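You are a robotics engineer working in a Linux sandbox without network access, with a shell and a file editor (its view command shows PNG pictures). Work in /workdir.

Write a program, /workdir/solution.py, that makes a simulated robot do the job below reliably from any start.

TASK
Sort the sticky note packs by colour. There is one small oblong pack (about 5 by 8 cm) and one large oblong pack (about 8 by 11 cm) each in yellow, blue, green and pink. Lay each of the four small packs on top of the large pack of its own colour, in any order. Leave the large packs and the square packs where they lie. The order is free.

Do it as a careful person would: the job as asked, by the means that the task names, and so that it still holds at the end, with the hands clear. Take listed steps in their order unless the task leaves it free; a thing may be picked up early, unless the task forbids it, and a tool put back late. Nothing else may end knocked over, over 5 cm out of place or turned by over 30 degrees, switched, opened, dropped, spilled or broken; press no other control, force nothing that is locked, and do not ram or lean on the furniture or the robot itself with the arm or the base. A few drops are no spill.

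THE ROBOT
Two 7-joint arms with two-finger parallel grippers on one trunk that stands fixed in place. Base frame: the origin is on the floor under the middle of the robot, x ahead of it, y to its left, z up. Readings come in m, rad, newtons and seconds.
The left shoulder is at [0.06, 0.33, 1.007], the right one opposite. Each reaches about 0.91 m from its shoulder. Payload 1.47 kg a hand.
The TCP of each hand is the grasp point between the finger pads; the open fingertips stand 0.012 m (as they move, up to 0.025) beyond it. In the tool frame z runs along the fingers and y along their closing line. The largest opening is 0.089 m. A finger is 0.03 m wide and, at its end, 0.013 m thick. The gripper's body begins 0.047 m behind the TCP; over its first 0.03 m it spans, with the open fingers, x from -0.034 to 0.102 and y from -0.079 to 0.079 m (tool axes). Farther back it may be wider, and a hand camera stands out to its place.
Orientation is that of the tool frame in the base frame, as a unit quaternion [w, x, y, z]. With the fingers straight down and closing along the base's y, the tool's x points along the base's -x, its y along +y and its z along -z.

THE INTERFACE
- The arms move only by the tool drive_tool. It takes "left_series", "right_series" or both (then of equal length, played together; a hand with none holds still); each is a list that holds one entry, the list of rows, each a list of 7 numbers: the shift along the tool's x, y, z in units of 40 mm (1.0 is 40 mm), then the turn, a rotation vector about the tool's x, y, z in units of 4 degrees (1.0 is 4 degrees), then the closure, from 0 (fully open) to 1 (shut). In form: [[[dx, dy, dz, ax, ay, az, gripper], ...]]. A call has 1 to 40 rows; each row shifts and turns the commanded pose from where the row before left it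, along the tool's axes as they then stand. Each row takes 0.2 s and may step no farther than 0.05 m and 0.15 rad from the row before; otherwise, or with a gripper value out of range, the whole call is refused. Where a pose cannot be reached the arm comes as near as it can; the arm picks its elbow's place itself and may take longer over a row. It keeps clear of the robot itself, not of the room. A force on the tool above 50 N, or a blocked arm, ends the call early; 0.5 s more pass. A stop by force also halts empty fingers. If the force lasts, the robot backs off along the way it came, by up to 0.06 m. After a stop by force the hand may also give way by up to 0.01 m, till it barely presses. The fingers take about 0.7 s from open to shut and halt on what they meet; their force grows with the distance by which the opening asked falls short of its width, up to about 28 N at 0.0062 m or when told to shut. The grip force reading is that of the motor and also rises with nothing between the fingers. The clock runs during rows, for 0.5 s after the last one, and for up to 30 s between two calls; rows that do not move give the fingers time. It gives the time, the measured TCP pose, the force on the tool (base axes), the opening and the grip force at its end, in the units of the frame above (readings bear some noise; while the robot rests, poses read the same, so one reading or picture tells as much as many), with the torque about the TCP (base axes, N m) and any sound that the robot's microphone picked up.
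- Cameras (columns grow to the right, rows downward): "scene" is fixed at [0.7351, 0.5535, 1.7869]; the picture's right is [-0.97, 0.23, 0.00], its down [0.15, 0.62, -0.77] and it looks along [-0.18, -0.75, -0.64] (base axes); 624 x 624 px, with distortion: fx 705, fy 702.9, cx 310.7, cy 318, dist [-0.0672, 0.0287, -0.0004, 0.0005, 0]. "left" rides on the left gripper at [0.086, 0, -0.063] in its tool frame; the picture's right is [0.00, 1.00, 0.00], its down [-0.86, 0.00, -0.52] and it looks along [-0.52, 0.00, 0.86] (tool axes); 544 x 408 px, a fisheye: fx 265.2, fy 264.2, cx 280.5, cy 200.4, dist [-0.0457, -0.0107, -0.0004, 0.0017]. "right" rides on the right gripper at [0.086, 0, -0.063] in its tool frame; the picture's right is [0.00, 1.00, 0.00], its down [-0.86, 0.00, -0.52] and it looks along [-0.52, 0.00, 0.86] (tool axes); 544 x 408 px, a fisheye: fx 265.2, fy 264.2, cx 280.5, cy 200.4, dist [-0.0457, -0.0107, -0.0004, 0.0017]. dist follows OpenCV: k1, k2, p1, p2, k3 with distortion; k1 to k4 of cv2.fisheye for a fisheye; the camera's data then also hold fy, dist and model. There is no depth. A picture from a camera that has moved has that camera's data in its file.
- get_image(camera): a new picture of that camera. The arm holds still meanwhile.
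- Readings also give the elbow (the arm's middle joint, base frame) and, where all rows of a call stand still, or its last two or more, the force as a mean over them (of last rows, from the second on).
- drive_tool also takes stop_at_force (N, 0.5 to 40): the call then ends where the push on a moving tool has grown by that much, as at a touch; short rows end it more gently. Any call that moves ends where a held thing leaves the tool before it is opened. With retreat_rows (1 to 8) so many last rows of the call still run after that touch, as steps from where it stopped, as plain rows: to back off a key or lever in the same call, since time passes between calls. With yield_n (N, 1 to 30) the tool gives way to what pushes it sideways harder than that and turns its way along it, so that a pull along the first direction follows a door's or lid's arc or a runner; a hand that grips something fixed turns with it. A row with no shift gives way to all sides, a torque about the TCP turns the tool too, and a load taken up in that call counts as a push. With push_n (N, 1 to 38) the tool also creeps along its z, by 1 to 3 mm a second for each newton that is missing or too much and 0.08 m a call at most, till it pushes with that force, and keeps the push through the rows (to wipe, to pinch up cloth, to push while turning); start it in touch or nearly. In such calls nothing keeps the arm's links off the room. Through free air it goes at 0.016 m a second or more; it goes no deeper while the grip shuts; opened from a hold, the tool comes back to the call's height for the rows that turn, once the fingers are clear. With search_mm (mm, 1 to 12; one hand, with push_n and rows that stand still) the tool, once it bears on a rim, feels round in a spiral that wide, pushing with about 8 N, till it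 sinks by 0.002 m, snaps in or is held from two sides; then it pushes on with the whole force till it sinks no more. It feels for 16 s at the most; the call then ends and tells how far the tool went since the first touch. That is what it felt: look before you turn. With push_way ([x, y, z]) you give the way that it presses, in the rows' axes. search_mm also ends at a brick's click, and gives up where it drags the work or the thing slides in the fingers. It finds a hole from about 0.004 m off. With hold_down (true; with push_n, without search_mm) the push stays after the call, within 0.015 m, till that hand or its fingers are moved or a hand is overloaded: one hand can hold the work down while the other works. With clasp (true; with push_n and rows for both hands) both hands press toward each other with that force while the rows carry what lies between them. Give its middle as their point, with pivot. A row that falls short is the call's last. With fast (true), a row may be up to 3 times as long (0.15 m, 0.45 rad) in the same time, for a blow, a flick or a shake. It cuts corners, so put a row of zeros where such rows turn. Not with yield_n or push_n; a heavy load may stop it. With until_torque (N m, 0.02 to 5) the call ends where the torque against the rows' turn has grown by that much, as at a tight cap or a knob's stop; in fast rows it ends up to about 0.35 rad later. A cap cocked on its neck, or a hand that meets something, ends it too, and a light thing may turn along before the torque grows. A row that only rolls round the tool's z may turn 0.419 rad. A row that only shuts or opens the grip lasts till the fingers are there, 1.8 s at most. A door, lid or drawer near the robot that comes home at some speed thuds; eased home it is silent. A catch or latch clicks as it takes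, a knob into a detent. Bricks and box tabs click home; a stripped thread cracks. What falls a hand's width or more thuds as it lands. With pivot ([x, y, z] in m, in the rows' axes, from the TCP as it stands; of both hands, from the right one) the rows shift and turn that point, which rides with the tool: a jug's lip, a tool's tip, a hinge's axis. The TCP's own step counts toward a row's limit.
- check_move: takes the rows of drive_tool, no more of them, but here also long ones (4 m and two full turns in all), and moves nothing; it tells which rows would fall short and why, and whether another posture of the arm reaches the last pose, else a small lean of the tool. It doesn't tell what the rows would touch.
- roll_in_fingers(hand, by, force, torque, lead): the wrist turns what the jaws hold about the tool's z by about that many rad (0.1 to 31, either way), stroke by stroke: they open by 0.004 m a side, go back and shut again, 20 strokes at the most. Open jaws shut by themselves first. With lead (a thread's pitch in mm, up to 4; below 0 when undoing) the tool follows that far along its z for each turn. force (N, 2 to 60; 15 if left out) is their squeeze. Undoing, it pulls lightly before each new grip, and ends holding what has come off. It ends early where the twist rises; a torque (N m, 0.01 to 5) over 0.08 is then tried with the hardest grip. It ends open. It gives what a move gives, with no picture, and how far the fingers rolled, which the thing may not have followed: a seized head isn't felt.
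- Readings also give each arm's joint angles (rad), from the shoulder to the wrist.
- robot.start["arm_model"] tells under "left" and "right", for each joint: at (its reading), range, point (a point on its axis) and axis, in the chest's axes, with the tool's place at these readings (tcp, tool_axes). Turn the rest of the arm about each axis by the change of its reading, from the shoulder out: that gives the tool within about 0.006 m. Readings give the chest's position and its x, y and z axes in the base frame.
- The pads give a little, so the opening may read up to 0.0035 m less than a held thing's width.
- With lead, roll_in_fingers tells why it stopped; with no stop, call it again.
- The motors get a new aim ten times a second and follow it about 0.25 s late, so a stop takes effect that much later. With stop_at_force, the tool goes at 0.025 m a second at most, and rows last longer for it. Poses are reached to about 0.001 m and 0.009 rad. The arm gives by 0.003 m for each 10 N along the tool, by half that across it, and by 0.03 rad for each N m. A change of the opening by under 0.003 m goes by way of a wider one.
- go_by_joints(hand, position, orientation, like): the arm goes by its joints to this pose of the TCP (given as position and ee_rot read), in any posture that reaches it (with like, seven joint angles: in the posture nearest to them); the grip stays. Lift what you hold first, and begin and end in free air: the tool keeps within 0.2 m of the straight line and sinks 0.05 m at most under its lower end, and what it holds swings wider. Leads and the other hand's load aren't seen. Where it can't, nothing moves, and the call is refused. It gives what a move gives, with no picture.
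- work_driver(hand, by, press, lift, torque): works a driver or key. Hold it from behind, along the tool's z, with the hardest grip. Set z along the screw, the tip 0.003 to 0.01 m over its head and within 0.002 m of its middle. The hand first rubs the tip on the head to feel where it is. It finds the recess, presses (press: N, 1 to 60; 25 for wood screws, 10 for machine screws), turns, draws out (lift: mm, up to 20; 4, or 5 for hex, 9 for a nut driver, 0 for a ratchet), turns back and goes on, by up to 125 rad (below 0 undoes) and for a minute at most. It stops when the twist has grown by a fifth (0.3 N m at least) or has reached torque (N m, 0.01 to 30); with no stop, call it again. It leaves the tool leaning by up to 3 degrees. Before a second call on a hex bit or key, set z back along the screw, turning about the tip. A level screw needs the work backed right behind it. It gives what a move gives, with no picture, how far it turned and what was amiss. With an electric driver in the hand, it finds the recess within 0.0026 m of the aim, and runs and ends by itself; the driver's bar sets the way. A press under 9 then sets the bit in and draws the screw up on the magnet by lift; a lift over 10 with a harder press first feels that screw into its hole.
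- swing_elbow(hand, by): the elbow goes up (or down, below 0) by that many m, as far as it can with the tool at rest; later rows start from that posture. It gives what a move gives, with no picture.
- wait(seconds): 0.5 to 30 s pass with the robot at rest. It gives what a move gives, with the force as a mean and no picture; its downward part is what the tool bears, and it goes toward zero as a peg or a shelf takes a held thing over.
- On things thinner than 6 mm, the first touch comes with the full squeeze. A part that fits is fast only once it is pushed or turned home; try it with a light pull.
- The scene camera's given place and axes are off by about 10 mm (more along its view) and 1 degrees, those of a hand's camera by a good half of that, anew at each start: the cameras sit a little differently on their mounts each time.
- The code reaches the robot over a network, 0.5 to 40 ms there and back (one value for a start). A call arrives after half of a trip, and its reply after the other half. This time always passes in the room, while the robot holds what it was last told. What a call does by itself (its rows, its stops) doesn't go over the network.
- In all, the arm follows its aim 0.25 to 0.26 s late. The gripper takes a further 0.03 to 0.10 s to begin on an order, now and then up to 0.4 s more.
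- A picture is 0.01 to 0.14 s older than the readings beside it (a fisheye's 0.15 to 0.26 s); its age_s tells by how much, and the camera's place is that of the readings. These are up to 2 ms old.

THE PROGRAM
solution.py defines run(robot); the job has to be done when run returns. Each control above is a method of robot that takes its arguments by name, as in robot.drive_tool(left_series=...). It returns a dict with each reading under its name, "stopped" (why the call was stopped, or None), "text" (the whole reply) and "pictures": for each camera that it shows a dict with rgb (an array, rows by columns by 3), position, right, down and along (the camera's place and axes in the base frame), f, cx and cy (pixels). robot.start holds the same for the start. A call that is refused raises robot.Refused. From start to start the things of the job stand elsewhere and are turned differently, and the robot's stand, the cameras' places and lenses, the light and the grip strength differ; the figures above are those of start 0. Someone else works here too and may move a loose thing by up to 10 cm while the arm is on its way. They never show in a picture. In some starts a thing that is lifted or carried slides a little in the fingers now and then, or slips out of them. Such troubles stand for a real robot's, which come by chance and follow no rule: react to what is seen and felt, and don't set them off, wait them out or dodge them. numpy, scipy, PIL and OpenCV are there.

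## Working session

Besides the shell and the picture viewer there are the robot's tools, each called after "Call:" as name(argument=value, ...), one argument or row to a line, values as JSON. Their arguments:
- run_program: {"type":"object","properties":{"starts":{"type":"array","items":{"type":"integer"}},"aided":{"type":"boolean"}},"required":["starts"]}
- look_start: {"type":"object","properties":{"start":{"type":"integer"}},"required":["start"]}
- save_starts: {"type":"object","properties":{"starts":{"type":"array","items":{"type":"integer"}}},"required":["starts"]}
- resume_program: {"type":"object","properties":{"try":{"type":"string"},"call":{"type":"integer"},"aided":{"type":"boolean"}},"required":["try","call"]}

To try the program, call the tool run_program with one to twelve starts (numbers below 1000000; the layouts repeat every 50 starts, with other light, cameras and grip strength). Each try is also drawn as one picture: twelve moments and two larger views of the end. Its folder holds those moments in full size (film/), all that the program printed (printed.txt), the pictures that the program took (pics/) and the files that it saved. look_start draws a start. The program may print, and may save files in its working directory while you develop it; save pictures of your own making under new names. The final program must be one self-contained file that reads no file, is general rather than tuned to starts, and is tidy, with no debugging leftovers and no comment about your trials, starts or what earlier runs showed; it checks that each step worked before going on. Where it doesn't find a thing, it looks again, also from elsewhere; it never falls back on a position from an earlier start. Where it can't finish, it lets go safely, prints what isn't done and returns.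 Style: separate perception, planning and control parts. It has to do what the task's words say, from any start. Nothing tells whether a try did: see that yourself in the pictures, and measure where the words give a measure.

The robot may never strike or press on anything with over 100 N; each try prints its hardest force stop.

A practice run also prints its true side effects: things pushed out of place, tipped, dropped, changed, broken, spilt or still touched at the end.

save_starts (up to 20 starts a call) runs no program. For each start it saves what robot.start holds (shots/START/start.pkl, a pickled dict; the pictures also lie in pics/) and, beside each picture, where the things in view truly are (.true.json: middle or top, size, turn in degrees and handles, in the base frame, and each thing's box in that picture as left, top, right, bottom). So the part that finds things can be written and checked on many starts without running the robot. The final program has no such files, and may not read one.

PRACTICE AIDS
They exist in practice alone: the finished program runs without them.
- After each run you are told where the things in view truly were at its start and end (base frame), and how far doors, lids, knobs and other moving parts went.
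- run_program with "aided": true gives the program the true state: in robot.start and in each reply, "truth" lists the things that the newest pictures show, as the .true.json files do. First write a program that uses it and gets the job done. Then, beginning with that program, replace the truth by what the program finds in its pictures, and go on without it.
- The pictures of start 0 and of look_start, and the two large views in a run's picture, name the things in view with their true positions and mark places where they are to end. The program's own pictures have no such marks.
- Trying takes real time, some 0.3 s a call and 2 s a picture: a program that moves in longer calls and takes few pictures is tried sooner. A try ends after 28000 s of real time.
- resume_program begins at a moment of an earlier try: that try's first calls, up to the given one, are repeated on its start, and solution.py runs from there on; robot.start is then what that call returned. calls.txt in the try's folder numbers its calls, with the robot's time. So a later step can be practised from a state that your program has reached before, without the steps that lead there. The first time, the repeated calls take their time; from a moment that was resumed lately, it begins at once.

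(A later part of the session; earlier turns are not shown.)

```bash
cd /workdir && cat src/d_planning.py
```

```text
# ======================================================================================
# Planning
# ======================================================================================
# A tool pose is the pinch point (the fingertips' lower corner when they hold a small pack), then
# heading, roll and pitch. The tool always leans back, camera uppermost: that lengthens the reach,
# keeps the hand off the back panel and lets the camera look straight down.

FINGERS_DOWN = np.diag([1.0, -1.0, -1.0])
PINCH = np.array([-FINGER_HALF_WIDTH, 0.0, fingertip_reach(GRIP_WIDTH)])
CAMERA = np.array([0.086, 0.0, -0.063])
CAMERA_TILT = 31 * DEG
HAND_OUTLINE = np.concatenate([
    box_points([-0.012, 0.012], [-0.088, -0.07, 0.07, 0.088], [-0.075, -0.045]),    # knuckles
    box_points([-0.018, 0.018], [-0.062, 0.062], [-0.04, -0.015]),                  # finger links
    box_points([-0.036, 0.036], [-0.055, 0.055], [-0.15, -0.095, -0.04]),           # body
    box_points([-0.061], [-0.02, 0.02], [-0.117, -0.073]),                          # box on its back
    box_points([0.114], [-0.016, 0.016], [-0.08]),                                  # camera
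    box_points([0.102], [-0.016, 0.016], [-0.05]),
    box_points([-0.04, 0.04], [-0.05, 0.05], [-0.29, -0.22]),                       # wrist
])
ARM_RADIUS = 0.06
MARGIN = 0.005
CARRY_HEIGHT = 0.032        # of a carried pack's underside
TRAVEL_HEIGHT = 0.05        # of empty fingers
LANE = 0.175                # depth at which packs are carried along the shelf
STAND_OFF = 0.11            # a carried pack stops this far before its place, so that both are in view


def tool_frame(poses):
    """TCP positions and tool axes of tool poses."""
    axes = turned(poses[..., 3], poses[..., 4], poses[..., 5]) @ FINGERS_DOWN
    return poses[..., :3] - axes @ PINCH, axes


def tool_pose(position, axes):
    return np.r_[position + axes @ PINCH, Rotation.from_matrix(axes @ FINGERS_DOWN).as_euler("ZXY")]


def tool_points(poses, points):
    position, axes = tool_frame(poses)
    return position[..., None, :] + points @ np.swapaxes(axes, -1, -2)


def finger_points(narrow, wide):
    """The lower edges of both fingers, over all that they sweep between two openings."""
    tip = fingertip_reach(narrow)
    span = np.linspace(narrow / 2 + 0.001, wide / 2 + FINGER_THICKNESS, 4)
    span = np.r_[span, -span]
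    return np.concatenate([box_points(np.linspace(-1, 1, 7) * FINGER_HALF_WIDTH, span, [tip]),
                           box_points([-FINGER_HALF_WIDTH], span, tip - np.linspace(0.005, 0.025, 5))])


def moved(pose, shift=(0, 0), up=0.0, turn=0.0):
    return pose + np.r_[shift, up, turn, 0, 0]


def interpolate(path, step, turn):
    """Poses along a path of waypoints, the first one left out."""
    poses = []
    for start, end in zip(path, path[1:]):
        swing = np.linalg.norm(end[3:] - start[3:])
        length = np.linalg.norm(end[:3] - start[:3]) + np.linalg.norm(PINCH) * swing
        count = int(np.ceil(max(length / step, swing / turn, 1)))
        poses.append(np.linspace(start, end, count + 1)[1:])
    return np.concatenate(poses)


@dataclass
class Grip:
    """How a small pack sits in the hand: the tool's lean to it, and the pinch point in its frame."""
    lean: float
    pinch: np.ndarray

    def tool_at(self, poses):
        axes = turned(poses[..., 3], poses[..., 4], poses[..., 5])
        return np.concatenate([poses[..., :3] + axes @ self.pinch, poses[..., 3:] - [0, 0, self.lean]], axis=-1)

    def pack_at(self, poses):
        angles = poses[..., 3:] + [0, 0, self.lean]
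        axes = turned(angles[..., 0], angles[..., 1], angles[..., 2])
        return np.concatenate([poses[..., :3] - axes @ self.pinch, angles], axis=-1)


@dataclass
class Grasp:
    hand: str
    grip: Grip
    pose: np.ndarray
    opening: float
    cost: float


@dataclass
class Transfer:
    """Pick a small pack up and lay it down: on its large pack, or at a spot from where that is possible."""
    grasp: Grasp
    spot: np.ndarray = None

    @property
    def hand(self):
        return self.grasp.hand

    @property
    def pose(self):
        return self.grasp.pose

    @property
    def opening(self):
        return self.grasp.opening


@dataclass
class Slide:
    """Press on a small pack with both fingertips and draw it to where it can be gripped."""
    hand: str
    pose: np.ndarray
    end: np.ndarray
    opening: float = 0.016


class Reach:
    """What one arm can reach, from the robot's model of it."""

    def __init__(self, model, chest_position, chest_axes):
        points, axes = np.array(model["point"]), np.array(model["axis"])
        tool_z = np.array(model["tool_axes"])[2]
        self.shoulder = np.array(chest_position) + points[0] @ np.array(chest_axes)
        self.stretch = np.linalg.norm(points[3] - points[0]) + np.linalg.norm(points[4] - points[3])
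        self.tool_length = (model["tcp"] - points[4]) @ tool_z
        self.wrist_offset = np.linalg.norm(np.cross(model["tcp"] - points[4], tool_z))
        self.roll_sense = -np.sign(axes[6] @ tool_z)

    def azimuth(self, points):
        return bearing(points[..., :2] - self.shoulder[:2])

    def outward(self, poses):
        """The same poses, with headings counted from straight away from the shoulder."""
        poses = np.array(poses, float)
        azimuth = self.azimuth(poses)
        poses[..., 3] = azimuth + wrap(poses[..., 3] - azimuth)
        return poses

    def wrist(self, poses):
        position, axes = tool_frame(poses)
        along = axes[..., 2]
        flange = position - self.tool_length * along
        home = self.shoulder - flange
        home -= along * np.sum(home * along, axis=-1, keepdims=True)
        return flange + self.wrist_offset * home / np.linalg.norm(home, axis=-1, keepdims=True)

    def slack(self, poses):
        """How far the arm is from being fully stretched or folded."""
        distance = np.linalg.norm(self.wrist(poses) - self.shoulder, axis=-1)
        return np.minimum(self.stretch - 0.004 - distance, distance - 0.19)


class Planner:
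    LEANS = np.array([40, 35, 45, 30, 50, 25, 55]) * DEG
    OFFSETS = (0.0, -0.008, 0.008, -0.016, -0.022)
    OPENINGS = (0.078, 0.072, 0.067)

    def __init__(self, world, reaches):
        self.world, self.reaches = world, reaches

    # ---- single poses ----

    def clearance(self, hand, poses):
        """How far the hand and forearm stay from the fixtures; the fingertips may touch the counter."""
        shelf, counter, reach = self.world.shelf, self.world.height, self.reaches[hand]
        fingers = box_points([-FINGER_HALF_WIDTH, FINGER_HALF_WIDTH], [-0.052, 0.052], [PINCH[2]])
        points = tool_points(poses, np.concatenate([fingers, HAND_OUTLINE]))
        wrist = reach.wrist(poses)[..., None, :]
        forearm = wrist + np.array([0, 0.2, 0.4])[:, None] * (reach.shoulder + 0.15 * UP - wrist)
        return np.minimum.reduce([shelf.clearance(points, counter).min(axis=-1),
                                  points[..., len(fingers):, 2].min(axis=-1) - counter - THICKNESS,
                                  shelf.clearance(forearm, counter).min(axis=-1) - ARM_RADIUS,
                                  wrist[..., 0, 2] - counter - 2 * THICKNESS - ARM_RADIUS])

    def strain(self, hand, poses):
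        """A cost that grows near the limits of reach and near the fixtures, and is infinite beyond them."""
        reach = self.reaches[hand]
        slack, clearance = reach.slack(poses), self.clearance(hand, poses) - MARGIN
        twist = np.abs(wrap(poses[..., 3] - reach.azimuth(poses)))
        cost = np.clip(1 - slack / 0.03, 0, None) + np.clip(1 - clearance / 0.015, 0, None) + 0.15 * twist ** 2
        return np.where((slack > 0) & (clearance > 0) & (twist < 140 * DEG), cost, np.inf)

    def rise_needed(self, points, obstacles, margin):
        """How far points must rise to be clear of the counter and of packs."""
        rise = (self.world.height - points[..., 2]).max(axis=-1)
        for pack in obstacles:
            local = pack.local(points)
            inside = (np.abs(local[..., :2]) < pack.half + margin).all(axis=-1)
            rise = np.maximum(rise, np.where(inside, -local[..., 2], -np.inf).max(axis=-1))
        return rise

    def neighbours(self, small, near):
        return [p for p in self.world.packs if (p.kind, p.colour) != ("small", small.colour)
                and np.linalg.norm(p.xy - near[:2]) < 0.16]

    def grasps(self, small, hands=HANDS):
        """All ways to grip a small pack across its width, the best first."""
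        obstacles, found = self.neighbours(small, small.xy), []
        grips = [Grip(lean, np.array([offset, 0, 0.001 - THICKNESS])) for lean in self.LEANS for offset in self.OFFSETS]
        liking = np.array([abs(g.lean - 40 * DEG) * 1.5 + abs(g.pinch[0]) * 40 for g in grips])
        for pose in (small.pose, small.pose * [1, 1, 1, 1, -1, -1] + [0, 0, 0, np.pi, 0, 0]):
            poses = np.array([grip.tool_at(pose) for grip in grips])
            strains = {hand: np.maximum(self.strain(hand, poses), self.strain(hand, moved(poses, up=0.03)))
                       for hand in hands}
            if all(np.isinf(strain).all() for strain in strains.values()):
                continue
            rises = np.array([self.rise_needed(tool_points(poses, finger_points(GRIP_WIDTH, opening)), obstacles, 0.004)
                              for opening in self.OPENINGS]).clip(0, None)
            crowding = rises * 300 + 0.3 * np.arange(len(self.OPENINGS))[:, None]
            for hand, strain in strains.items():
                for i, k in enumerate(crowding.argmin(axis=0)):
                    if np.isfinite(strain[i]) and rises[k, i] < 0.0045:
                        grip = Grip(grips[i].lean, grips[i].pinch + rises[k, i] * UP)
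                        found.append(Grasp(hand, grip, self.reaches[hand].outward(grip.tool_at(pose)),
                                           self.OPENINGS[k], strain[i] + liking[i] + crowding[k, i]))
        return sorted(found, key=lambda grasp: grasp.cost)

    def placement(self, hand, grip, large, leeway=0.0):
        """Cost and pose of the neatest way to lay the held pack in the middle of a large one."""
        shelf = self.world.shelf
        turns, backs, tips = (a.ravel() for a in np.meshgrid(
            np.arange(0, 360, 10) * DEG, [0, 0.004, 0.008] if leeway else [0, 0.004], np.unique([0, -leeway, leeway])))
        headings = large.heading + turns
        poses = np.c_[large.xy - backs[:, None] * direction(headings).T,
                      np.full(len(turns), large.pose[2] + THICKNESS), headings, 0 * turns, tips]
        grid = Pack(large.colour, "small", np.zeros(6)).grid(inset=0.001)
        tops = poses[:, None, :3] + grid @ np.swapaxes(turned(headings), -1, -2)
        overhang = (np.abs(large.local(tops)[..., :2]) - large.half).clip(0, None).max(axis=(1, 2))
        tools = grip.tool_at(poses)
        cost = np.maximum(self.strain(hand, tools), self.strain(hand, moved(tools, up=0.02)))
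        cost += overhang * 120 + backs * 100 + np.abs(tips) * 12
        cost[shelf.depth(tops).min(axis=1) < WRAPPER + 0.002] = np.inf
        best = cost.argmin()
        return cost[best], self.reaches[hand].outward(poses[best])

    def direct(self, small, large, hands=HANDS):
        """Grasps with which one hand can take the small pack to the large one, each with its cost and end pose."""
        options, placements = [], {}
        for grasp in self.grasps(small, hands):
            if options and grasp.cost > min(cost for cost, _, _ in options) + 0.5:
                break
            key = (grasp.hand, grasp.grip.lean, grasp.grip.pinch[0])
            if key not in placements:
                placements[key] = self.placement(grasp.hand, grasp.grip, large)
            cost, goal = placements[key]
            if np.isfinite(cost):
                options.append((grasp.cost + cost, grasp, goal))
        return sorted(options, key=lambda option: option[0])

    def is_free(self, small, margin, ignoring=()):
        """Whether a small pack can lie here, on the counter itself."""
        shelf, corners = self.world.shelf, small.corners()
        return (min(shelf.depth(corners).min(), shelf.along(corners).min()) > margin and
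                not any(len(small.overlap(p, margin / 2)) for p in self.neighbours(small, small.xy) if p not in ignoring))

    # ---- what to do next with a pack ----

    def steps(self, small, large, hand_in_use):
        """Possible next steps for a small pack, the most direct first."""
        options = self.direct(small, large)
        for _, grasp, goal in sorted(options, key=lambda o: o[0] + 0.7 * (o[1].hand != hand_in_use)):
            if self.can_carry(grasp, goal):
                yield Transfer(grasp)
        yield from self.relays(small, large)
        yield from self.slides(small, large)

    def placing_hands(self, large):
        grips = [Grip(lean, np.array([offset, 0, -THICKNESS])) for lean in self.LEANS for offset in (0, min(self.OFFSETS))]
        return [hand for hand in HANDS if any(np.isfinite(self.placement(hand, grip, large)[0]) for grip in grips)]

    def relays(self, small, large):
        """Transfers to a free spot from where the pack can be taken on with another grip or the other hand."""
        grasps, shelf, top = self.grasps(small), self.world.shelf, self.world.height + THICKNESS
        takers = self.placing_hands(large) if grasps else []
        spots = [shelf.point(along, depth) for along in np.arange(0.06, shelf.length - 0.1, 0.03)
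                 for depth in np.arange(0.11, shelf.table_depth, 0.03)]
        spots = [s for s in spots if shelf.carries(s) and any(
            np.linalg.norm(s - self.reaches[hand].shoulder[:2]) < 0.85 for hand in takers)]
        spots.sort(key=lambda s: np.linalg.norm(s - small.xy) + np.linalg.norm(s - large.xy)
                   + 2 * min(np.linalg.norm(s - self.reaches[hand].shoulder[:2]) for hand in takers))
        for spot, heading in itertools.product(spots, np.arange(0, 180, 20) * DEG):
            there = small.at([*spot, top, heading, 0, 0])
            if not self.is_free(there, 0.025) or not self.direct(there, large, takers):
                continue
            for grasp, turn in itertools.product(grasps[:12], (0, np.pi)):
                goal = self.reaches[grasp.hand].outward(moved(there.pose, turn=turn))
                if np.isfinite(self.strain(grasp.hand, grasp.grip.tool_at(goal))) and self.can_carry(grasp, goal):
                    yield Transfer(grasp, goal)
                    break

    def slides(self, small, large):
        """Slides after which the pack can be gripped with room to spare, the shortest first."""
        shelf, top = self.world.shelf, self.world.height + THICKNESS
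        under = [p for p in self.neighbours(small, small.xy) if len(small.overlap(p, WRAPPER))]
        shifts = [length * direction(way) for length in (0.025, 0.05, 0.075, 0.1, 0.13)
                  for way in shelf.facing + np.arange(0, 360, 20) * DEG]
        moves = sorted(itertools.product(shifts, np.arange(-80, 81, 20) * DEG),
                       key=lambda move: np.linalg.norm(move[0]) + 0.05 * abs(move[1]))
        for finishing in (True, False):
            for shift, turn in moves:
                there = small.at([*(small.xy + shift), top, small.heading + turn, 0, 0])
                if not shelf.carries(there.xy) or not self.is_free(there, 0.01):
                    continue
                way = np.linspace(small.pose, there.pose, 7)[1:-1]
                if not all(self.is_free(small.at(pose), 0.002, under) for pose in way):
                    continue
                costs = [o[0] for o in self.direct(there, large)] if finishing else [g.cost for g in self.grasps(there)]
                slide = self.slide(small, shift, turn) if min(costs, default=np.inf) < 2.5 + self.floor_cost(large) else None
                if slide is not None:
                    yield slide

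    def floor_cost(self, large):
        """The least that laying a pack on this large one can cost."""
        grips = [Grip(lean, np.array([offset, 0, -THICKNESS])) for lean in self.LEANS[:5] for offset in (0, -0.016)]
        cost = min(self.placement(hand, grip, large)[0] for hand in HANDS for grip in grips)
        return cost if np.isfinite(cost) else 0.0

    def slide(self, small, shift, turn):
        options = []
        for hand, reach in self.reaches.items():
            headings, leans = (a.ravel() for a in np.meshgrid(np.arange(-90, 91, 10) * DEG, self.LEANS))
            starts = np.c_[np.tile(small.pose[:3], (len(leans), 1)), reach.azimuth(small.xy) + headings, 0 * leans, -leans]
            ends = moved(starts, shift, turn=turn)
            costs = np.max([self.strain(hand, poses) for poses in (moved(starts, up=0.03), starts, (starts + ends) / 2, ends)],
                           axis=0) + np.abs(leans - 40 * DEG)
            best = costs.argmin()
            options.append((costs[best], Slide(hand, starts[best], ends[best])))
        cost, slide = min(options, key=lambda option: option[0])
        return slide if np.isfinite(cost) else None

    # ---- paths ----

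    def is_clear(self, hand, path):
        """Whether a path is in reach and clear; it may leave a start that is not."""
        poses = interpolate(path, 0.015, 0.1)
        reach = self.reaches[hand]
        return (reach.slack(poses).min() > min(0, reach.slack(path[0])) - 0.002 and
                self.clearance(hand, poses).min() > min(MARGIN, self.clearance(hand, path[0])) - 0.002)

    def lifted(self, grasp):
        """Tool poses that lift a gripped pack and bring it level."""
        pack = grasp.grip.pack_at(grasp.pose)
        back = -0.01 * self.world.shelf.inward * (self.world.shelf.depth(pack) < 0.08)
        height = max(self.world.height + CARRY_HEIGHT + THICKNESS, pack[2] + 0.015)
        return [moved(grasp.pose, back / 3, up=0.01), grasp.grip.tool_at(np.r_[pack[:2] + back, height, pack[3], 0, 0])]

    def stand_off(self, goal):
        """Where the carried pack stops, before its place, for a last look."""
        shelf = self.world.shelf
        spot = goal[:2] - STAND_OFF * direction(goal[3])
        along, depth = shelf.along(spot), shelf.depth(spot)
        if not shelf.carries(spot) or along < 0.06:
            spot = shelf.point(max(along, 0.06), min(depth, shelf.SAFE_DEPTH - 0.02))
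        return np.r_[spot, self.world.height + CARRY_HEIGHT + THICKNESS, goal[3], 0, 0]

    def can_carry(self, grasp, goal):
        halt = self.stand_off(goal)
        return (next(self.carry_paths(grasp.hand, grasp.grip, self.lifted(grasp)[-1], halt), None) is not None and
                self.is_clear(grasp.hand, self.lowering(grasp.grip, grasp.grip.tool_at(halt), goal)))

    def lowering(self, grip, start, goal):
        """Tool path from the stand-off to just above the pack's place."""
        over = moved(goal, up=0.008)
        before = moved(goal, 0.15 * (grip.pack_at(start) - goal)[:2], up=0.02)
        return [start, grip.tool_at(before), grip.tool_at(over)]

    def carry_paths(self, hand, grip, start, goal):
        """Low tool paths that keep the held pack over the shelf or the table, the shortest first."""
        shelf, first = self.world.shelf, grip.pack_at(start)
        onward = np.sign(shelf.along(goal) - shelf.along(first))
        corner = [shelf.point(shelf.table_start + 0.005, shelf.SAFE_DEPTH - 0.005), shelf.point(shelf.table_start - 0.08, LANE)]
        routes = [[], corner[:1], corner, corner[::-1]]
        routes += [[shelf.point(shelf.along(first) + onward * ahead, depth)]
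                   for ahead in (0.06, 0.0) for depth in (LANE - 0.04, LANE, LANE + 0.04)]
        routes = [np.array([first[:2], *route, goal[:2]]) for route in routes]

        def risk(route):
            spots = interpolate([np.r_[spot, 0, 0, 0, 0] for spot in route], 0.01, 1)
            spots = spots[np.linalg.norm(spots[:, :2] - first[:2], axis=1) > (0 if shelf.carries(first) else 0.07)]
            near_edge = (shelf.depth(spots) > LANE + 0.02) & (shelf.along(spots) < shelf.table_start - 0.03)
            return len(spots) + near_edge.sum() + 1000 * (~shelf.carries(spots)).sum()

        for route in sorted((r for r in routes if risk(r) < 1000), key=risk):
            travelled = np.r_[0, np.cumsum(np.linalg.norm(np.diff(route, axis=0), axis=1))] + 1e-9 * np.arange(len(route))
            for begin, end in ((0, 0.6), (0, 1), (0.3, 1), (0, 0.25), (0, 0.001), (0.7, 1), (0.999, 1)):
                marks = np.unique(np.r_[travelled, begin * travelled[-1], end * travelled[-1]])
                share = np.clip((marks / travelled[-1] - begin) / (end - begin), 0, 1)
                poses = first + share[:, None] * (goal - first)
                poses[:, :2] = np.transpose([np.interp(marks, travelled, route[:, k]) for k in range(2)])
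                path = list(grip.tool_at(poses))
                if self.is_clear(hand, path):
                    yield path

    def drawn_back(self, hand, pose):
        """A pose above and behind this one, with room to turn the hand."""
        shelf, shoulder = self.world.shelf, self.reaches[hand].shoulder[:2]
        spot = pose[:2] - shelf.inward * max(0, 0.17 + shelf.doubt - shelf.depth(pose))
        radius = np.linalg.norm(spot - shoulder)
        spot = shoulder + (spot - shoulder) * np.clip(radius, 0.42, 0.6) / radius
        return np.r_[spot, max(pose[2], self.world.height + 0.18), pose[3], 0, max(pose[5], -35 * DEG)]

    def travel_paths(self, hand, start, goal):
        """Paths of an empty hand, the shortest first."""
        reach, level = self.reaches[hand], self.world.height + TRAVEL_HEIGHT
        rise, fall = (moved(pose, up=max(0, level - pose[2])) for pose in (start, goal))
        rise[:2] -= 0.4 * (rise[2] - start[2]) * direction(start[3])
        fall[:2] -= 0.4 * (fall[2] - goal[2]) * direction(goal[3])
        leave, arrive = self.drawn_back(hand, rise), self.drawn_back(hand, fall)
        middle = (leave + arrive) / 2
        middle[:2] = reach.shoulder[:2] + 0.45 * direction(reach.azimuth(middle))
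        middle[2] += 0.05
        for via in ([], [arrive], [leave], [leave, arrive], [leave, middle, arrive]):
            path = [start, rise, *via, fall, goal]
            path = [start] + [b for a, b in zip(path, path[1:]) if np.abs(a - b).max() > 1e-6]
            if len(path) == 1 or self.is_clear(hand, path):
                yield path

    def hover(self, hand, pose):
        """A pose over a pack from where the camera sees it and its surroundings."""
        options = np.array([moved(pose * [1, 1, 1, 1, 0, 1], -back * direction(pose[3]), up=up)
                            for back, up in ((0.035, 0.055), (0.05, 0.055), (0.02, 0.045), (0.05, 0.04), (0, 0.03))])
        return options[np.isfinite(self.strain(hand, options)).argmax()]

    def viewpoints(self, hand, target, height, turn=0.0, lean=35 * DEG, aside=0.0):
        """Poses from which the hand's camera sees a spot, as near as may be to the wished-for one, with their costs."""
        reach, shelf = self.reaches[hand], self.world.shelf
        azimuth = reach.azimuth(target)
        turns, leans, backs, outs = (a.ravel() for a in np.meshgrid(
            np.arange(-60, 61, 15) * DEG, np.array([-10, 0, 10, 20]) * DEG, np.arange(0, 0.31, 0.03), np.arange(0, 0.21, 0.04)))
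        headings, leans = azimuth + turn + turns, lean + leans
        ahead = height * np.tan(lean - CAMERA_TILT + 6 * DEG) * direction(headings).T
        cameras = np.c_[target[:2] + aside * shelf.along_axis - ahead - np.outer(backs, direction(azimuth))
                        - np.outer(outs, shelf.inward), np.full(len(backs), self.world.height + height)]
        axes = turned(headings, 0, -leans) @ FINGERS_DOWN
        poses = np.c_[cameras + axes @ (PINCH - CAMERA), headings, 0 * leans, -leans]
        sight = np.einsum("ni,nij->nj", np.r_[target[:2], self.world.height] - cameras, axes)
        upward = np.arctan2(sight[:, 0], sight[:, 2]) + CAMERA_TILT
        sideways = np.arcsin(sight[:, 1] / np.linalg.norm(sight, axis=1))
        costs = 0.3 * self.strain(hand, poses) + np.abs(turns) + np.abs(leans - lean) + 2 * (backs + outs) / height
        costs[(upward < -8 * DEG) | (upward > 30 * DEG) | (np.abs(sideways) > 38 * DEG)] = np.inf
        costs[poses[:, 2] < self.world.height + TRAVEL_HEIGHT] = np.inf
        return [(costs[i], poses[i]) for i in np.argsort(costs)[:40:8] if np.isfinite(costs[i])]

    def rest(self, hand):
        """Where an idle hand waits, out of the other's way and above everything."""
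        shoulder = self.reaches[hand].shoulder
        way = np.sign(shoulder[1]) * 25 * DEG
        return np.r_[shoulder[:2] + 0.36 * direction(way), self.world.height + 0.29, way, 0, -15 * DEG]
```

```bash
cd /workdir && cat src/e_control.py
```

```text
# ======================================================================================
# Control
# ======================================================================================

class Setback(Exception):
    """A step did not go as planned; the job goes on from what the cameras show."""


class Slipped(Setback):
    """The pack has left the fingers."""


class Arm:
    """One arm with its gripper and camera."""
    ROW_TIME, ROW_SHIFT, ROW_TURN, MAX_ROWS = 0.2, 0.04, 4 * DEG, 40
    TOUCH_FORCE, SLIDE_FORCE = 3.0, 5.0

    def __init__(self, robot, hand):
        self.robot, self.hand = robot, hand
        self.reading = robot.start
        self.reach = Reach(robot.start["arm_model"][hand], robot.start["chest position"], robot.start["chest axes"])
        self.mount = Mount()
        self.calibrated = False
        self.closure = 0.0
        self.grip = None
        self.aim = self.pose

    def frame(self):
        w, x, y, z = self.reading[f"{self.hand}_ee_rot"]
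        return np.array(self.reading[f"{self.hand}_position"]), Rotation.from_quat([x, y, z, w]).as_matrix()

    @property
    def pose(self):
        """The measured tool pose; its heading tells which way round the wrist is turned."""
        pose = tool_pose(*self.frame())
        wound = self.reach.azimuth(pose) + self.reach.roll_sense * self.reading[f"{self.hand}_joint angles"][6]
        pose[3] = wound + wrap(pose[3] - wound)
        return pose

    @property
    def opening(self):
        return self.reading[f"{self.hand}_opening"]

    @property
    def gripping(self):
        """Whether the fingers are as far apart as a small pack is wide."""
        return abs(self.opening - GRIP_WIDTH - 0.003) < 0.008

    def _rows(self, poses):
        positions, axes = tool_frame(np.concatenate([[self.aim], poses]))
        back = np.swapaxes(axes[:-1], 1, 2)
        shifts = np.einsum("nij,nj->ni", back, np.diff(positions, axis=0)) / self.ROW_SHIFT
        turns = Rotation.from_matrix(back @ axes[1:]).as_rotvec() / self.ROW_TURN
        return np.c_[shifts, turns, np.full(len(poses), self.closure)].tolist()

    def can_follow(self, path):
        """Ask the robot whether it can follow a path without falling short or meeting itself."""
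        poses = interpolate([self.aim, *path], 0.08, 0.3)
        if len(poses) > self.MAX_ROWS:
            poses = np.array(path)
        try:
            return "fall short" not in self.robot.check_move(**{f"{self.hand}_series": [self._rows(poses)]})["text"]
        except self.robot.Refused:
            return False

    def _drive(self, path, speed, **options):
        """Follow a path; returns why the robot stopped early, if it did."""
        poses = interpolate([self.aim, *path], speed * self.ROW_TIME, min(0.13, 2 * speed))
        for part in np.array_split(poses, -(-len(poses) // self.MAX_ROWS)):
            try:
                self.reading = self.robot.drive_tool(**{f"{self.hand}_series": [self._rows(part)]}, **options)
            except self.robot.Refused as refusal:
                raise Setback(f"a move was refused: {refusal}") from refusal
            stopped, lag = self.reading["stopped"], self.pose - part[-1]
            lag[3] = wrap(lag[3])
            self.aim = part[-1] + (lag if stopped or "push_n" in options else 0.3 * lag.clip(-0.005, 0.005))
            if self.grip is not None and (not self.gripping or "left the tool" in (stopped or "")):
                self.grip = None
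                raise Slipped("the pack slipped out of the fingers")
            if stopped:
                return stopped
            if np.linalg.norm(lag[:3]) > 0.015 or np.abs(lag[3:]).max() > 0.1:
                return "the arm fell short"
        return None

    def move(self, path, speed=0.2, **options):
        stopped = self._drive(path, speed, **options)
        if stopped:
            raise Setback(stopped)

    def feel_down(self, pose):
        """Go slowly to a pose; returns whether the tool touched something on the way."""
        return self._drive([pose], 0.011, stop_at_force=self.TOUCH_FORCE) is not None

    def slide_to(self, pose):
        down = tool_frame(self.aim)[1].T @ -UP
        self.move([pose], 0.025, push_n=self.SLIDE_FORCE, push_way=down.tolist())

    def choose_opening(self, opening):
        """Set the opening that the fingers take during the next move."""
        self.closure = float(np.clip(1 - opening / MAX_OPENING, 0, 1))

    def set_fingers(self, opening):
        self.choose_opening(opening)
        self._drive([self.aim], 0.1)

    def look(self):
        self.reading = self.robot.wait(seconds=0.5)
        picture = self.robot.get_image(camera=self.hand)["pictures"][self.hand]
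        return View(picture, self.mount, self.frame(), self.opening)


class Job:
    ROUNDS = 3
    ATTEMPTS = 24           # for one pack in one round
    SURVEY_HEIGHT = 0.36    # of the camera above the counter
    CLOSE_HEIGHT = 0.2
    NEAT = 0.010            # how far a small pack's middle may be from its large pack's

    def __init__(self, robot):
        self.robot = robot
        self.world = World()
        self.arms = {hand: Arm(robot, hand) for hand in HANDS}
        self.planner = Planner(self.world, {hand: arm.reach for hand, arm in self.arms.items()})
        self.active = None
        self.last_seen = {}
        self.failed_poses = []
        self.done = set()

    # ---- moving ----

    def travel(self, arm, goal, opening=None):
        if opening is not None:
            arm.choose_opening(opening)
        for path in self.planner.travel_paths(arm.hand, arm.aim, goal):
            if arm.can_follow(path):
                return arm.move(path[1:] or path)
        raise Setback("no clear way there")

    def park(self, arm):
        """Bring a hand to rest; one that has done no work yet is not turned."""
        rest = self.planner.rest(arm.hand)
        if arm.aim[5] > -10 * DEG:
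            rest[3:] = arm.aim[3:] + [arm.reach.azimuth(rest) - arm.reach.azimuth(arm.aim), 0, 0]
        if np.linalg.norm(arm.aim[:3] - rest[:3]) > 0.03:
            self.travel(arm, rest, MAX_OPENING)

    def use(self, hand):
        """Make a hand the working one: the other gets out of its way, and its camera is calibrated once."""
        arm = self.arms[hand]
        if hand != self.active:
            for other in self.arms.values():
                if other is not arm:
                    self.park(other)
            self.active = hand
        if not arm.calibrated:
            self.calibrate(arm)
        return arm

    # ---- looking ----

    def view_from(self, arm, target, height, **wishes):
        for _, pose in self.planner.viewpoints(arm.hand, target, height, **wishes):
            try:
                self.travel(arm, pose, MAX_OPENING)
            except Setback:
                continue
            return arm.look()
        raise Setback("no place to look from")

    def look_at(self, target, height, **wishes):
        """A view of a spot, by the working hand unless the other is much better placed."""
        def cost(hand):
            options = self.planner.viewpoints(hand, target, height, **wishes)
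            return options[0][0] + 1.5 * (hand != self.active) if options else np.inf
        return self.view_from(self.use(min(HANDS, key=cost)), target, height, **wishes)

    def observe(self, view, held=()):
        """Update the map with a view; returns the packs that it confirms."""
        confirmed = self.world.update(view, held)
        self.last_seen.update({(p.kind, p.colour): p.xy.copy() for p in self.world.packs})
        return confirmed

    def scene_view(self):
        return View(self.robot.get_image(camera="scene")["pictures"]["scene"], Mount())

    def calibrate(self, arm):
        """Learn how the hand's camera sits, from three differently turned views of the same packs."""
        spots = np.array([p.xy for p in self.world.packs])
        crowds = [spots[np.linalg.norm(spots - spot, axis=1) < 0.25] for spot in spots]
        crowds.sort(key=lambda crowd: abs(np.linalg.norm(crowd.mean(axis=0) - arm.reach.shoulder[:2]) - 0.55)
                    - 0.03 * len(crowd))
        first = not any(a.calibrated for a in self.arms.values())
        sense = 1 if arm.aim[3] > arm.reach.azimuth(arm.aim) else -1
        views = []
        for crowd in crowds[:3]:
            for turn, lean, height in ((60, 15, 0.30), (-45, 30, 0.27), (0, 48, 0.33)):
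                try:
                    views.append(self.view_from(arm, crowd.mean(axis=0), height, turn=sense * turn * DEG, lean=lean * DEG))
                except Setback:
                    continue
            result = calibrate(views, self.world.height, 0.02 if first else 0.001) if len(views) >= 3 else None
            if result is not None:
                arm.mount, height = result
                arm.calibrated = True
                self.world.height = height if first else self.world.height
                return views
        raise Setback(f"the {arm.hand} camera could not be calibrated")

    def sketch(self):
        """A rough map from the first pictures; if they show too little, from new ones with the hands drawn in."""
        pictures, top = self.robot.start["pictures"], self.world.height + THICKNESS
        views = [View(pictures["scene"], Mount())]
        views += [View(pictures[hand], arm.mount, arm.frame(), arm.opening) for hand, arm in self.arms.items()]
        sightings = []
        for lift in (None, 0.0, 0.08):
            if lift is not None:
                for arm in self.arms.values():
                    arm.move([np.r_[moved(self.planner.rest(arm.hand), up=lift)[:3], arm.aim[3:]]])
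                views = [self.scene_view()] + [arm.look() for arm in self.arms.values()]
            for view in views:
                sightings += [fit.pack for fit in detect_packs(view, top)]
                packs = self.main_group(merge_sightings(sightings))
                if sum(p.kind == "large" for p in packs) >= 3 and len(packs) >= 8:
                    self.world.packs, self.world.shelf = packs, Shelf(packs, doubt=0.06)
                    return
        raise Setback("the row of large packs is not to be seen")

    @staticmethod
    def main_group(packs):
        """The packs without stray look-alikes far from the others."""
        return [p for p in packs if sum(np.linalg.norm(p.xy - q.xy) < 0.24 for q in packs) > 1]

    def survey(self):
        """Map the packs and the shelf with a calibrated hand camera."""
        self.sketch()
        world = self.world
        spots = [p.xy for p in world.packs if p.kind != "square"]
        hand = min(HANDS, key=lambda h: sum(np.linalg.norm(s - self.arms[h].reach.shoulder[:2]) ** 4 for s in spots))
        self.use(hand)
        sightings = []
        while spots:
            end = min(spots, key=world.shelf.along)
            crowd = [s for s in spots if np.linalg.norm(s - end) < 0.32]
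            spots = [s for s in spots if np.linalg.norm(s - end) >= 0.32]
            view = self.look_at(np.mean(crowd, axis=0), self.SURVEY_HEIGHT)
            sightings.append((view, detect_packs(view, world.height + THICKNESS, max_grain=world.SHARP)))
        fine = [world.refit(view, fit.pack, [], ()).pack if fit.pack.kind != "small" else fit.pack
                for view, fits in sightings for fit in fits]
        world.packs = self.main_group(merge_sightings(fine))
        for view, _ in sightings:
            self.observe(view)
        for kind, colour in itertools.product(("large", "small"), COLOURS):
            self.locate(kind, colour)
        if sum(p.kind == "large" for p in world.packs) < 2:
            raise Setback("the row of large packs is not to be seen")
        world.shelf = Shelf(world.packs, doubt=0.0)

    def search_views(self, kind, colour):
        """Views in which to look for a missing pack: near its last place, where the scene camera hints, everywhere."""
        shelf, near = self.world.shelf, self.last_seen.get((kind, colour))
        close = self.CLOSE_HEIGHT if shelf.doubt == 0 else self.SURVEY_HEIGHT
        plan = [] if near is None else [(near, close, 0.0), (near, close, 0.1), (near, close, -0.1), (near, 0.3, 0.0)]
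        for target, height, aside in plan:
            yield target, dict(height=height, aside=aside)
        for fit in detect_packs(self.scene_view(), self.world.height + THICKNESS):
            if (fit.pack.kind, fit.pack.colour) == (kind, colour) and self.world.holds(fit.pack):
                yield fit.pack.xy, dict(height=close)
        for along, depth in itertools.product(np.arange(0.12, shelf.length, 0.24), np.arange(0.14, 0.7, 0.24)):
            if depth < shelf.FRONT or along > shelf.table_start - 0.12:
                yield shelf.point(along, depth), dict(height=0.27)

    def locate(self, kind, colour):
        """A pack from the map; one that is missing there is searched for."""
        if self.world.find(kind, colour) is None:
            for target, wishes in self.search_views(kind, colour):
                try:
                    view = self.look_at(target, **wishes)
                except Setback:
                    continue
                self.observe(view)
                if kind == "small" and self.world.find(kind, colour) is None:
                    self.world.recover(view, colour, target)
                if self.world.find(kind, colour) is not None:
                    break
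        return self.world.find(kind, colour)

    def check_stack(self, colour):
        """Look at a stack from the side, where the upper pack's edge shows; returns whether it is right."""
        for aside in (0.09, -0.09, 0.0):
            small, large = self.world.find("small", colour), self.world.find("large", colour)
            if small is None or large is None:
                return False
            if small in self.observe(self.look_at(large.xy, self.CLOSE_HEIGHT, aside=aside)):
                return self.world.stack_error(colour) < self.NEAT
        self.world.packs = self.world.others(small)
        return False

    # ---- handling a pack ----

    def next_step(self, small, large):
        for step in itertools.islice(self.planner.steps(small, large, self.active), 60):
            if not any(hand == step.hand and np.abs(step.pose - pose).max() < 0.005 for hand, pose in self.failed_poses):
                return step
        return None

    def approach(self, small, large):
        """Hover over the pack until a fresh look and the plan agree; returns the step to take, if there is one."""
        looked = False
        for _ in range(4):
            step = self.next_step(small, large)
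            if step is None:
                return None
            arm = self.use(step.hand)
            hover = self.planner.hover(step.hand, step.pose)
            if looked and np.linalg.norm(hover[:3] - arm.aim[:3]) < 0.035 and abs(hover[3] - arm.aim[3]) < 0.35:
                return step
            try:
                self.travel(arm, hover, MAX_OPENING)
            except Setback:
                self.failed_poses.append((step.hand, step.pose))
                raise
            looked = small in self.observe(arm.look())
            if not looked:
                self.world.packs = self.world.others(small)
            if not looked or large not in self.world.packs:
                raise Setback("a pack is no longer where it was")
        return step

    def descend(self, arm, step, depth, rest=()):
        """Feel down to `depth` under the step's pose; returns by how much the fingertips stopped above that pose."""
        drawn_in = (PINCH[2] - fingertip_reach(step.opening)) * -tool_frame(step.pose)[1][2, 2]
        path = [moved(step.pose, -0.008 * direction(step.pose[3]), up=0.03), moved(step.pose, up=0.016 - drawn_in)]
        if not arm.can_follow([*path, step.pose, *rest]):
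            raise Setback("the arm cannot reach the pack this way")
        arm.choose_opening(step.opening)
        arm.move(path, 0.06)
        if not arm.feel_down(moved(step.pose, up=-depth - drawn_in)):
            return None
        return arm.pose[2] + drawn_in - step.pose[2]

    def back_off(self, arm):
        arm.move([moved(arm.aim, up=0.012), moved(arm.aim, -0.02 * direction(arm.aim[3]), up=0.045)], 0.08)

    def slide(self, arm, step, small):
        touch = self.descend(arm, step, 0.006, [step.end])
        try:
            if touch is None or abs(touch) > 0.006:
                raise Setback("the fingertips did not meet the pack's top")
            arm.slide_to(arm.aim + step.end - step.pose)
            small.pose, small.grain = small.pose + step.end - step.pose, np.inf
        finally:
            self.back_off(arm)

    def pick(self, arm, grasp, small):
        """Grip the pack and lift it; returns the tool poses passed on the way up."""
        touch = self.descend(arm, grasp, 0.003, self.planner.lifted(grasp))
        rise = 0.0 if touch is None else touch + 0.0008
        if rise > 0.0045:
            self.back_off(arm)
            raise Setback("a finger landed on something")
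        arm.move([moved(grasp.pose, up=rise)], 0.02)
        arm.set_fingers(GRIP_WIDTH - 0.025)
        if not arm.gripping:
            arm.set_fingers(grasp.opening)
            self.back_off(arm)
            raise Setback("the fingers did not close on the pack")
        arm.grip = grasp.grip
        self.world.packs.remove(small)
        arm.move(self.planner.lifted(grasp), 0.08)

    def look_in_hand(self, arm, colour):
        """See how the pack sits in the fingers now, and update the map round it."""
        view = arm.look()
        guess = Pack(colour, "small", arm.grip.pack_at(arm.pose))
        fit = fit_pack(view, guess, np.array([0.006, 0.006, 0.004, 0.02, 0.03, 0.1]), reaches=(0.012, 0.006, 0.003, 0.0015))
        if not arm.gripping:
            arm.grip = None
            raise Slipped("the pack slipped out of the fingers")
        if fit.firm:
            pitch = fit.pack.pose[5]
            arm.grip = Grip(pitch - arm.pose[5], (arm.pose[:3] - fit.pack.pose[:3]) @ turned(*arm.pose[3:5], pitch))
        return self.observe(view, [fit.pack if fit.firm else guess])

    def carry(self, arm, goal):
        halt = self.planner.stand_off(goal)
        for path in itertools.islice(self.planner.carry_paths(arm.hand, arm.grip, arm.aim, halt), 8):
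            if arm.can_follow(path):
                return arm.move(path[1:], 0.16)
        raise Setback("no clear way to carry the pack")

    def bring_to_large(self, arm, colour):
        """Carry the pack until its large pack is seen just ahead; returns the pose to lay it down in."""
        seen = False
        for _ in range(5):
            large = self.world.find("large", colour)
            if large is None:
                break
            cost, goal = self.planner.placement(arm.hand, arm.grip, large, leeway=7 * DEG)
            if np.isinf(cost) or self.world.above(large):
                raise Setback("the pack cannot be laid on its large pack with this grip")
            held, halt = arm.grip.pack_at(arm.aim), self.planner.stand_off(goal)
            if seen and np.linalg.norm(held[:2] - halt[:2]) < 0.06 and abs(held[3] - halt[3]) < 0.5:
                return goal
            self.carry(arm, goal)
            seen = self.world.find("large", colour) in self.look_in_hand(arm, colour)
        raise Setback("the large pack is no longer where it was")

    def lay_down(self, arm, colour, goal):
        """Lower the pack until it touches, and let go."""
        grip = arm.grip
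        path = self.planner.lowering(grip, arm.aim, goal)
        if not (self.planner.is_clear(arm.hand, path) and arm.can_follow([*path, grip.tool_at(goal)])):
            raise Setback("no clear way to the pack's place")
        arm.move(path[1:], 0.08)
        arm.feel_down(moved(grip.tool_at(goal), up=-0.006))
        self.release(arm, colour)

    def release(self, arm, colour):
        pack = Pack(colour, "small", arm.grip.pack_at(arm.pose))
        arm.grip = None
        arm.set_fingers(arm.opening + 0.016)
        self.world.packs.append(self.world.resting(pack, self.world.packs))
        self.last_seen["small", colour] = pack.xy
        self.back_off(arm)

    def set_down_nearby(self, arm, colour):
        """Put the held pack down, at the nearest free spot if there is one."""
        held = Pack(colour, "small", arm.grip.pack_at(arm.aim))
        shifts = [length * direction(way) for length in np.arange(0, 0.2, 0.02) for way in np.arange(0, 360, 30) * DEG]
        for shift in shifts:
            there = held.at([*(held.xy + shift), self.world.height + CARRY_HEIGHT + THICKNESS, held.heading, 0, 0])
            if self.world.shelf.carries(there.xy) and self.planner.is_free(there, 0.02):
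                path = [arm.aim, arm.grip.tool_at(there.pose), moved(arm.grip.tool_at(there.pose), up=0.008 - CARRY_HEIGHT)]
                if self.planner.is_clear(arm.hand, path) and arm.can_follow(path):
                    arm.move(path[1:], 0.08)
                    break
        arm.feel_down(np.r_[arm.aim[:2], self.world.height - 0.003, arm.aim[3:]])
        self.release(arm, colour)

    def transfer(self, arm, step, small):
        colour = small.colour
        try:
            try:
                self.pick(arm, step.grasp, small)
                if step.spot is None:
                    self.lay_down(arm, colour, self.bring_to_large(arm, colour))
                else:
                    self.carry(arm, step.spot)
                    self.look_in_hand(arm, colour)
                    if not self.planner.is_free(small.at(step.spot), 0.01):
                        raise Setback("the spot for the pack is no longer free")
                    self.lay_down(arm, colour, step.spot)
            except Setback:
                if arm.grip is not None:
                    self.set_down_nearby(arm, colour)
                raise
        except Slipped:
            self.last_seen["small", colour] = arm.pose[:2]
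            raise

    def sort(self, colour):
        """Work on one small pack until it lies on its large pack; returns whether it does."""
        for _ in range(self.ATTEMPTS):
            step = None
            try:
                if self.world.stack_error(colour) < self.NEAT and self.check_stack(colour):
                    return True
                large, small = self.locate("large", colour), self.locate("small", colour)
                if small is None or large is None:
                    print(f"{colour}: a pack cannot be found")
                    return False
                if self.world.stack_error(colour) < self.NEAT:
                    continue
                if self.world.above(small) or any(p is not small for p in self.world.above(large)):
                    print(f"{colour}: another pack lies in the way")
                    return False
                step = self.approach(small, large)
                if step is None:
                    print(f"{colour}: no way to take hold of the small pack")
                    return False
                if isinstance(step, Slide):
                    self.slide(self.arms[step.hand], step, small)
                else:
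                    self.transfer(self.arms[step.hand], step, small)
            except Slipped as slip:
                print(f"{colour}: {slip}")
            except Setback as setback:
                print(f"{colour}: {setback}")
                if step is not None:
                    self.failed_poses.append((step.hand, step.pose))
        return False

    # ---- the whole job ----

    def order(self):
        """The far end of the row first, so that no pack is carried past a finished stack."""
        def place(colour):
            large = self.world.find("large", colour)
            return np.inf if large is None else self.world.shelf.along(large.xy)
        return sorted(COLOURS, key=place)

    def work(self):
        self.survey()
        for _ in range(self.ROUNDS):
            for colour in self.order():
                if colour not in self.done and self.sort(colour):
                    self.done.add(colour)
            self.done = {colour for colour in reversed(self.order()) if colour in self.done and self.check_stack(colour)}
            if len(self.done) == len(COLOURS):
                return
            self.failed_poses.clear()

    def finish(self):
        """Let go of anything held, draw the hands clear and say what is left undone."""
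        for arm in self.arms.values():
            try:
                if arm.grip is not None:
                    arm.feel_down(np.r_[arm.aim[:2], self.world.height - 0.003, arm.aim[3:]])
                    arm.grip = None
                    arm.set_fingers(arm.opening + 0.016)
                if self.world.shelf is not None:
                    self.park(arm)
            except Setback as setback:
                print(f"The {arm.hand} hand could not be drawn back: {setback}")
        missing = [colour for colour in COLOURS if colour not in self.done]
        if missing:
            print("Not done: no small pack was seen on its large pack for " + ", ".join(missing) + ".")
        else:
            print("Done: each small pack lies on the large pack of its colour.")


def run(robot):
    job = Job(robot)
    try:
        job.work()
    except Setback as setback:
        print(f"Stopped: {setback}")
    finally:
        job.finish()
```

```bash
cd /workdir && cat common.py devlib.py t_detect.py t_plan.py; ls runs runs/*; cat runs/006*/calls.txt | head -20
```

```text
import json,pickle,numpy as np
def load(s): return pickle.load(open(f'/workdir/shots/{s}/start.pkl','rb'))
SZ={(0.109,0.079):'Lp',(0.108,0.079):'Lg',(0.111,0.079):'Lb',(0.104,0.079):'Ly',(0.079,0.059):'sp',(0.079,0.055):'sb'}
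def truth(s):
    th={}
    for c in ['scene','left','right']:
        for t in json.load(open(f'/workdir/shots/{s}/pics/000_{c}.true.json'))['things']:
            th[(t['name'],tuple(t['centre']))]=t
    return list(th.values())
import cv2
from scipy.optimize import least_squares
from scipy.spatial.transform import Rotation as Rot
def camR(p): 
    R=np.array([p['right'],p['down'],p['along']]).T; u,_,v=np.linalg.svd(R); return u@v
def proj(p,X,R=None,t=None):
    R=camR(p) if R is None else R; t=np.array(p['position']) if t is None else t
    c=(np.atleast_2d(X)-t)@R; d=p['dist']
    if p['model']=='fisheye':
        r=np.hypot(c[:,0],c[:,1]); th=np.arctan2(r,c[:,2]); td=th*(1+d[0]*th**2+d[1]*th**4+d[2]*th**6+d[3]*th**8)
        x=c[:,0]/r*td;y=c[:,1]/r*td
    else:
        a=c[:,0]/c[:,2];b=c[:,1]/c[:,2];r2=a*a+b*b;k=1+d[0]*r2+d[1]*r2**2+d[4]*r2**3
        x=a*k+2*d[2]*a*b+d[3]*(r2+2*a*a);y=b*k+d[2]*(r2+2*b*b)+2*d[3]*a*b
    return np.c_[x*p['f']+p['cx'],y*p['fy']+p['cy']]
def corners(t):
    a=np.radians(t['yaw']);R=Rot.from_euler('z',a).as_matrix()
    s=np.array([[i,j,k] for i in(-1,1) for j in(-1,1) for k in(-1,1)])*np.array(t['size'])/2
    return s@R.T+t['centre']
def calib(s,cam='scene'):
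    p=load(s)['pictures'][cam];T=[t for t in json.load(open(f'/workdir/shots/{s}/pics/000_{cam}.true.json'))['things'] if 'sticky' in t['name'] and t['tilt']==0 and min(t['box'])>0 and max(t['box'])<623]
    R0=camR(p);t0=np.array(p['position'])
    def res(x):
        R=Rot.from_rotvec(x[:3]).as_matrix()@R0;o=[]
        for t in T:
            u=proj(p,corners(t),R,t0+x[3:]);o+=list(np.r_[u.min(0),u.max(0)]-t['box'])
        return np.r_[o,x[:3]/.02*.3,x[3:]/.015*.3]
    r=least_squares(res,np.zeros(6),loss='soft_l1')
    return p,Rot.from_rotvec(r.x[:3]).as_matrix()@R0,t0+r.x[3:],r
def shelf(s):
    T=truth(s);b=[t for t in T if t['size'][:2]==[0.079,0.055]][0]
    ang=round((b['yaw']+18)/45)*45
    R=Rot.from_euler('z',ang,degrees=True).as_matrix()
    o=np.r_[b['centre'][:2],0]-R@np.array([0.749,0.516,0])
    return R,o
SQ={(.565,.149):'green',(.633,.267):'blue',(.635,.019):'pink',(.438,.709):'green',(.419,.832):'pink',(.691,.55):'yellow',(.428,.959):'blue',(.55,.9):'yellow'}
def labelled(s,T=None):
    R,o=shelf(s);out=[]
    for t in (truth(s) if T is None else T):
        if 'sticky' not in t['name']: continue
        t=dict(t);k=t['name'].split()[0];p=R.T@(np.array(t['centre'])-o);t['kind']=k;t['shelf']=p
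        n=SZ.get(tuple(t['size'][:2]))
        if k=='square': t['colour']=SQ[min(SQ,key=lambda q:np.hypot(q[0]-p[0],q[1]-p[1]))]
        elif n: t['colour']={'p':'pink','g':'green','b':'blue','y':'yellow'}[n[1]]
        else: t['colour']='green' if p[0]>.62 else 'yellow'
        out.append(t)
    return out
from common import *
import time,sys,os,glob
exec(''.join(open(f).read() for f in sorted(glob.glob('/workdir/src/[a-e]_*.py'))))
def qR(q): return Rotation.from_quat([*q[1:],q[0]]).as_matrix()
BGR={'yellow':(0,255,255),'green':(0,255,0),'blue':(255,80,0),'pink':(255,0,255)}
def overlay(v,packs,k=1,labels=False):
    im=np.uint8(v.rgb[:,:,::-1]*255)
    if labels: im=np.uint8([BGR[c] for c in COLOURS]+[(40,40,40),(255,255,255),(0,0,120)])[v.labels]//2+im//2
    im=cv2.resize(im,None,fx=k,fy=k,interpolation=cv2.INTER_CUBIC)
    for p in packs:
        c=p.corners();pts=np.concatenate([np.linspace(c[i],c[(i+1)%4],8) for i in range(4)])
        u=(v.project(pts)+.5)*k-.5
        cv2.polylines(im,[np.int32(u*16)],True,(0,0,255),1,cv2.LINE_AA,4)
        cv2.putText(im,p.kind[:2],tuple(np.int32(u.mean(0))-[7,-3]),0,.4,(0,0,0))
    return im
def startview(d,cam): return View(d['pictures'][cam],Mount(),*( ((np.array(d[cam+'_position']),qR(d[cam+'_ee_rot'])),d[cam+'_opening']) if cam!='scene' else ()))
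from devlib import *
for s in map(int,sys.argv[1:]):
    d=load(s);T=labelled(s);out=f'{s}:';seen=set();t0=time.time()
    for cam in ['scene','left','right']:
        v=startview(d,cam)
        F=detect_packs(v,0.93);bad=[];es=[]
        for f in F:
            p=f.pack;m=min(T,key=lambda t:np.hypot(*(p.xy-t['centre'][:2]))+(.03 if t['colour']!=p.colour else 0));e=np.hypot(*(p.xy-m['centre'][:2]))
            if e<.07 and (m['kind'],m['colour'])==(p.kind,p.colour): es.append(e);seen.add((p.kind,p.colour))
            elif p.kind!='square' or (e<.04): bad.append(f"{p.kind[:2]}-{p.colour[0]}{p.xy.round(2)}a{f.agreement:.2f}")
        out+=f" {cam[0]}{len(F)} {bad or ''}"
        if cam=='scene': cv2.imwrite(f'view/det{s}.png',overlay(v,[f.pack for f in F],labels=True))
    print(out,[k[0]+c[0] for k in('small','large') for c in COLOURS if (k,c) not in seen],f'{time.time()-t0:.0f}s')
from devlib import *
def truepacks(s):
    P=[]
    for t in labelled(s):
        h=np.radians(t['yaw']); 
        if t['kind']=='square' or 1: P.append(Pack(t['colour'],t['kind'],np.array([*t['centre'][:2],0.93,h,0,0])))
    R,o=shelf(s)
    for (x,y),c in SQ.items():
        p=R@[x,y,0]+o
        if not any(np.hypot(*(q.xy-p[:2]))<.03 for q in P if q.kind=='square'):
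            yaw={.149:-94,.267:-81,.019:-93,.709:-73,.832:-111,.55:-105,.959:-57,.9:-80}[y]
            P.append(Pack(c,'square',np.array([p[0],p[1],.93,np.radians(yaw)+np.arctan2(R[1,0],R[0,0]),0,0])))
    return P
def setup(s):
    d=load(s);w=World();w.packs=truepacks(s)
    b=w.find('small','blue');b.pose=w.resting(b,w.others(b)).pose
    w.shelf=Shelf(w.packs,0)
    return w,Planner(w,{h:Reach(d['arm_model'][h],d['chest position'],d['chest axes']) for h in HANDS})
if __name__=='__main__':
  for s in map(int,sys.argv[1:]):
    w,pl=setup(s);out=f'{s}:';t0=time.time();hand=None
    for c in ['pink','green','blue','yellow']:
        sm,la=w.find('small',c),w.find('large',c);out+=' |'+c[0]
        for k in range(4):
            st=next(pl.steps(sm,la,hand),None)
            if st is None: out+=' NONE';break
            hand=st.hand
            if isinstance(st,Slide):
                d=st.end-st.pose;out+=f' slide{hand[0]}({np.hypot(*d[:2])*100:.0f}cm,{d[3]/DEG:.0f})';sm.pose=w.resting(sm.at(sm.pose+d),w.others(sm)).pose
            elif st.spot is not None: out+=f' relay{hand[0]}{st.spot[:2].round(2)}';sm.pose=st.spot
            else:
                g=st.grasp;cost,goal=pl.placement(hand,g.grip,la)
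                out+=f' {hand[0]} L{g.grip.lean/DEG:.0f} o{g.grip.pinch[0]*1000:.0f} t{wrap(goal[3]-la.heading,np.pi)/DEG:.0f} c{g.cost:.1f}+{cost:.1f}';sm.pose=goal;break
    print(out,f'{time.time()-t0:.0f}s',flush=True)
runs:
003_start1
004_start1
005_start26
006_start1
006_start18
006_start3
006_start9

runs/003_start1:
calls.txt
film
film.png
log.pkl
pics
printed.txt
solution.py

runs/004_start1:
calls.txt
film
film.png
log.pkl
pics
printed.txt
solution.py

runs/005_start26:
calls.txt
film
film.png
log.pkl
pics
printed.txt
solution.py

runs/006_start1:
calls.txt
film
film.png
log.pkl
pics
printed.txt
solution.py

runs/006_start18:
calls.txt
film
film.png
log.pkl
pics
printed.txt
solution.py

runs/006_start3:
calls.txt
film
film.png
log.pkl
pics
printed.txt
solution.py

runs/006_start9:
calls.txt
film
film.png
log.pkl
pics
printed.txt
solution.py
1 3.0 s drive_tool
2 5.5 s drive_tool
3 5.5 s get_image
4 6.8 s drive_tool
5 8.1 s drive_tool
6 9.4 s drive_tool
7 11.0 s drive_tool
8 11.9 s drive_tool
9 11.9 s get_image
10 14.3 s drive_tool
11 17.2 s drive_tool
12 18.1 s drive_tool
13 20.0 s drive_tool
14 20.0 s get_image
15 20.9 s drive_tool
16 22.2 s drive_tool
17 23.6 s drive_tool
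18 25.1 s drive_tool
19 26.1 s drive_tool
20 26.1 s get_image
```

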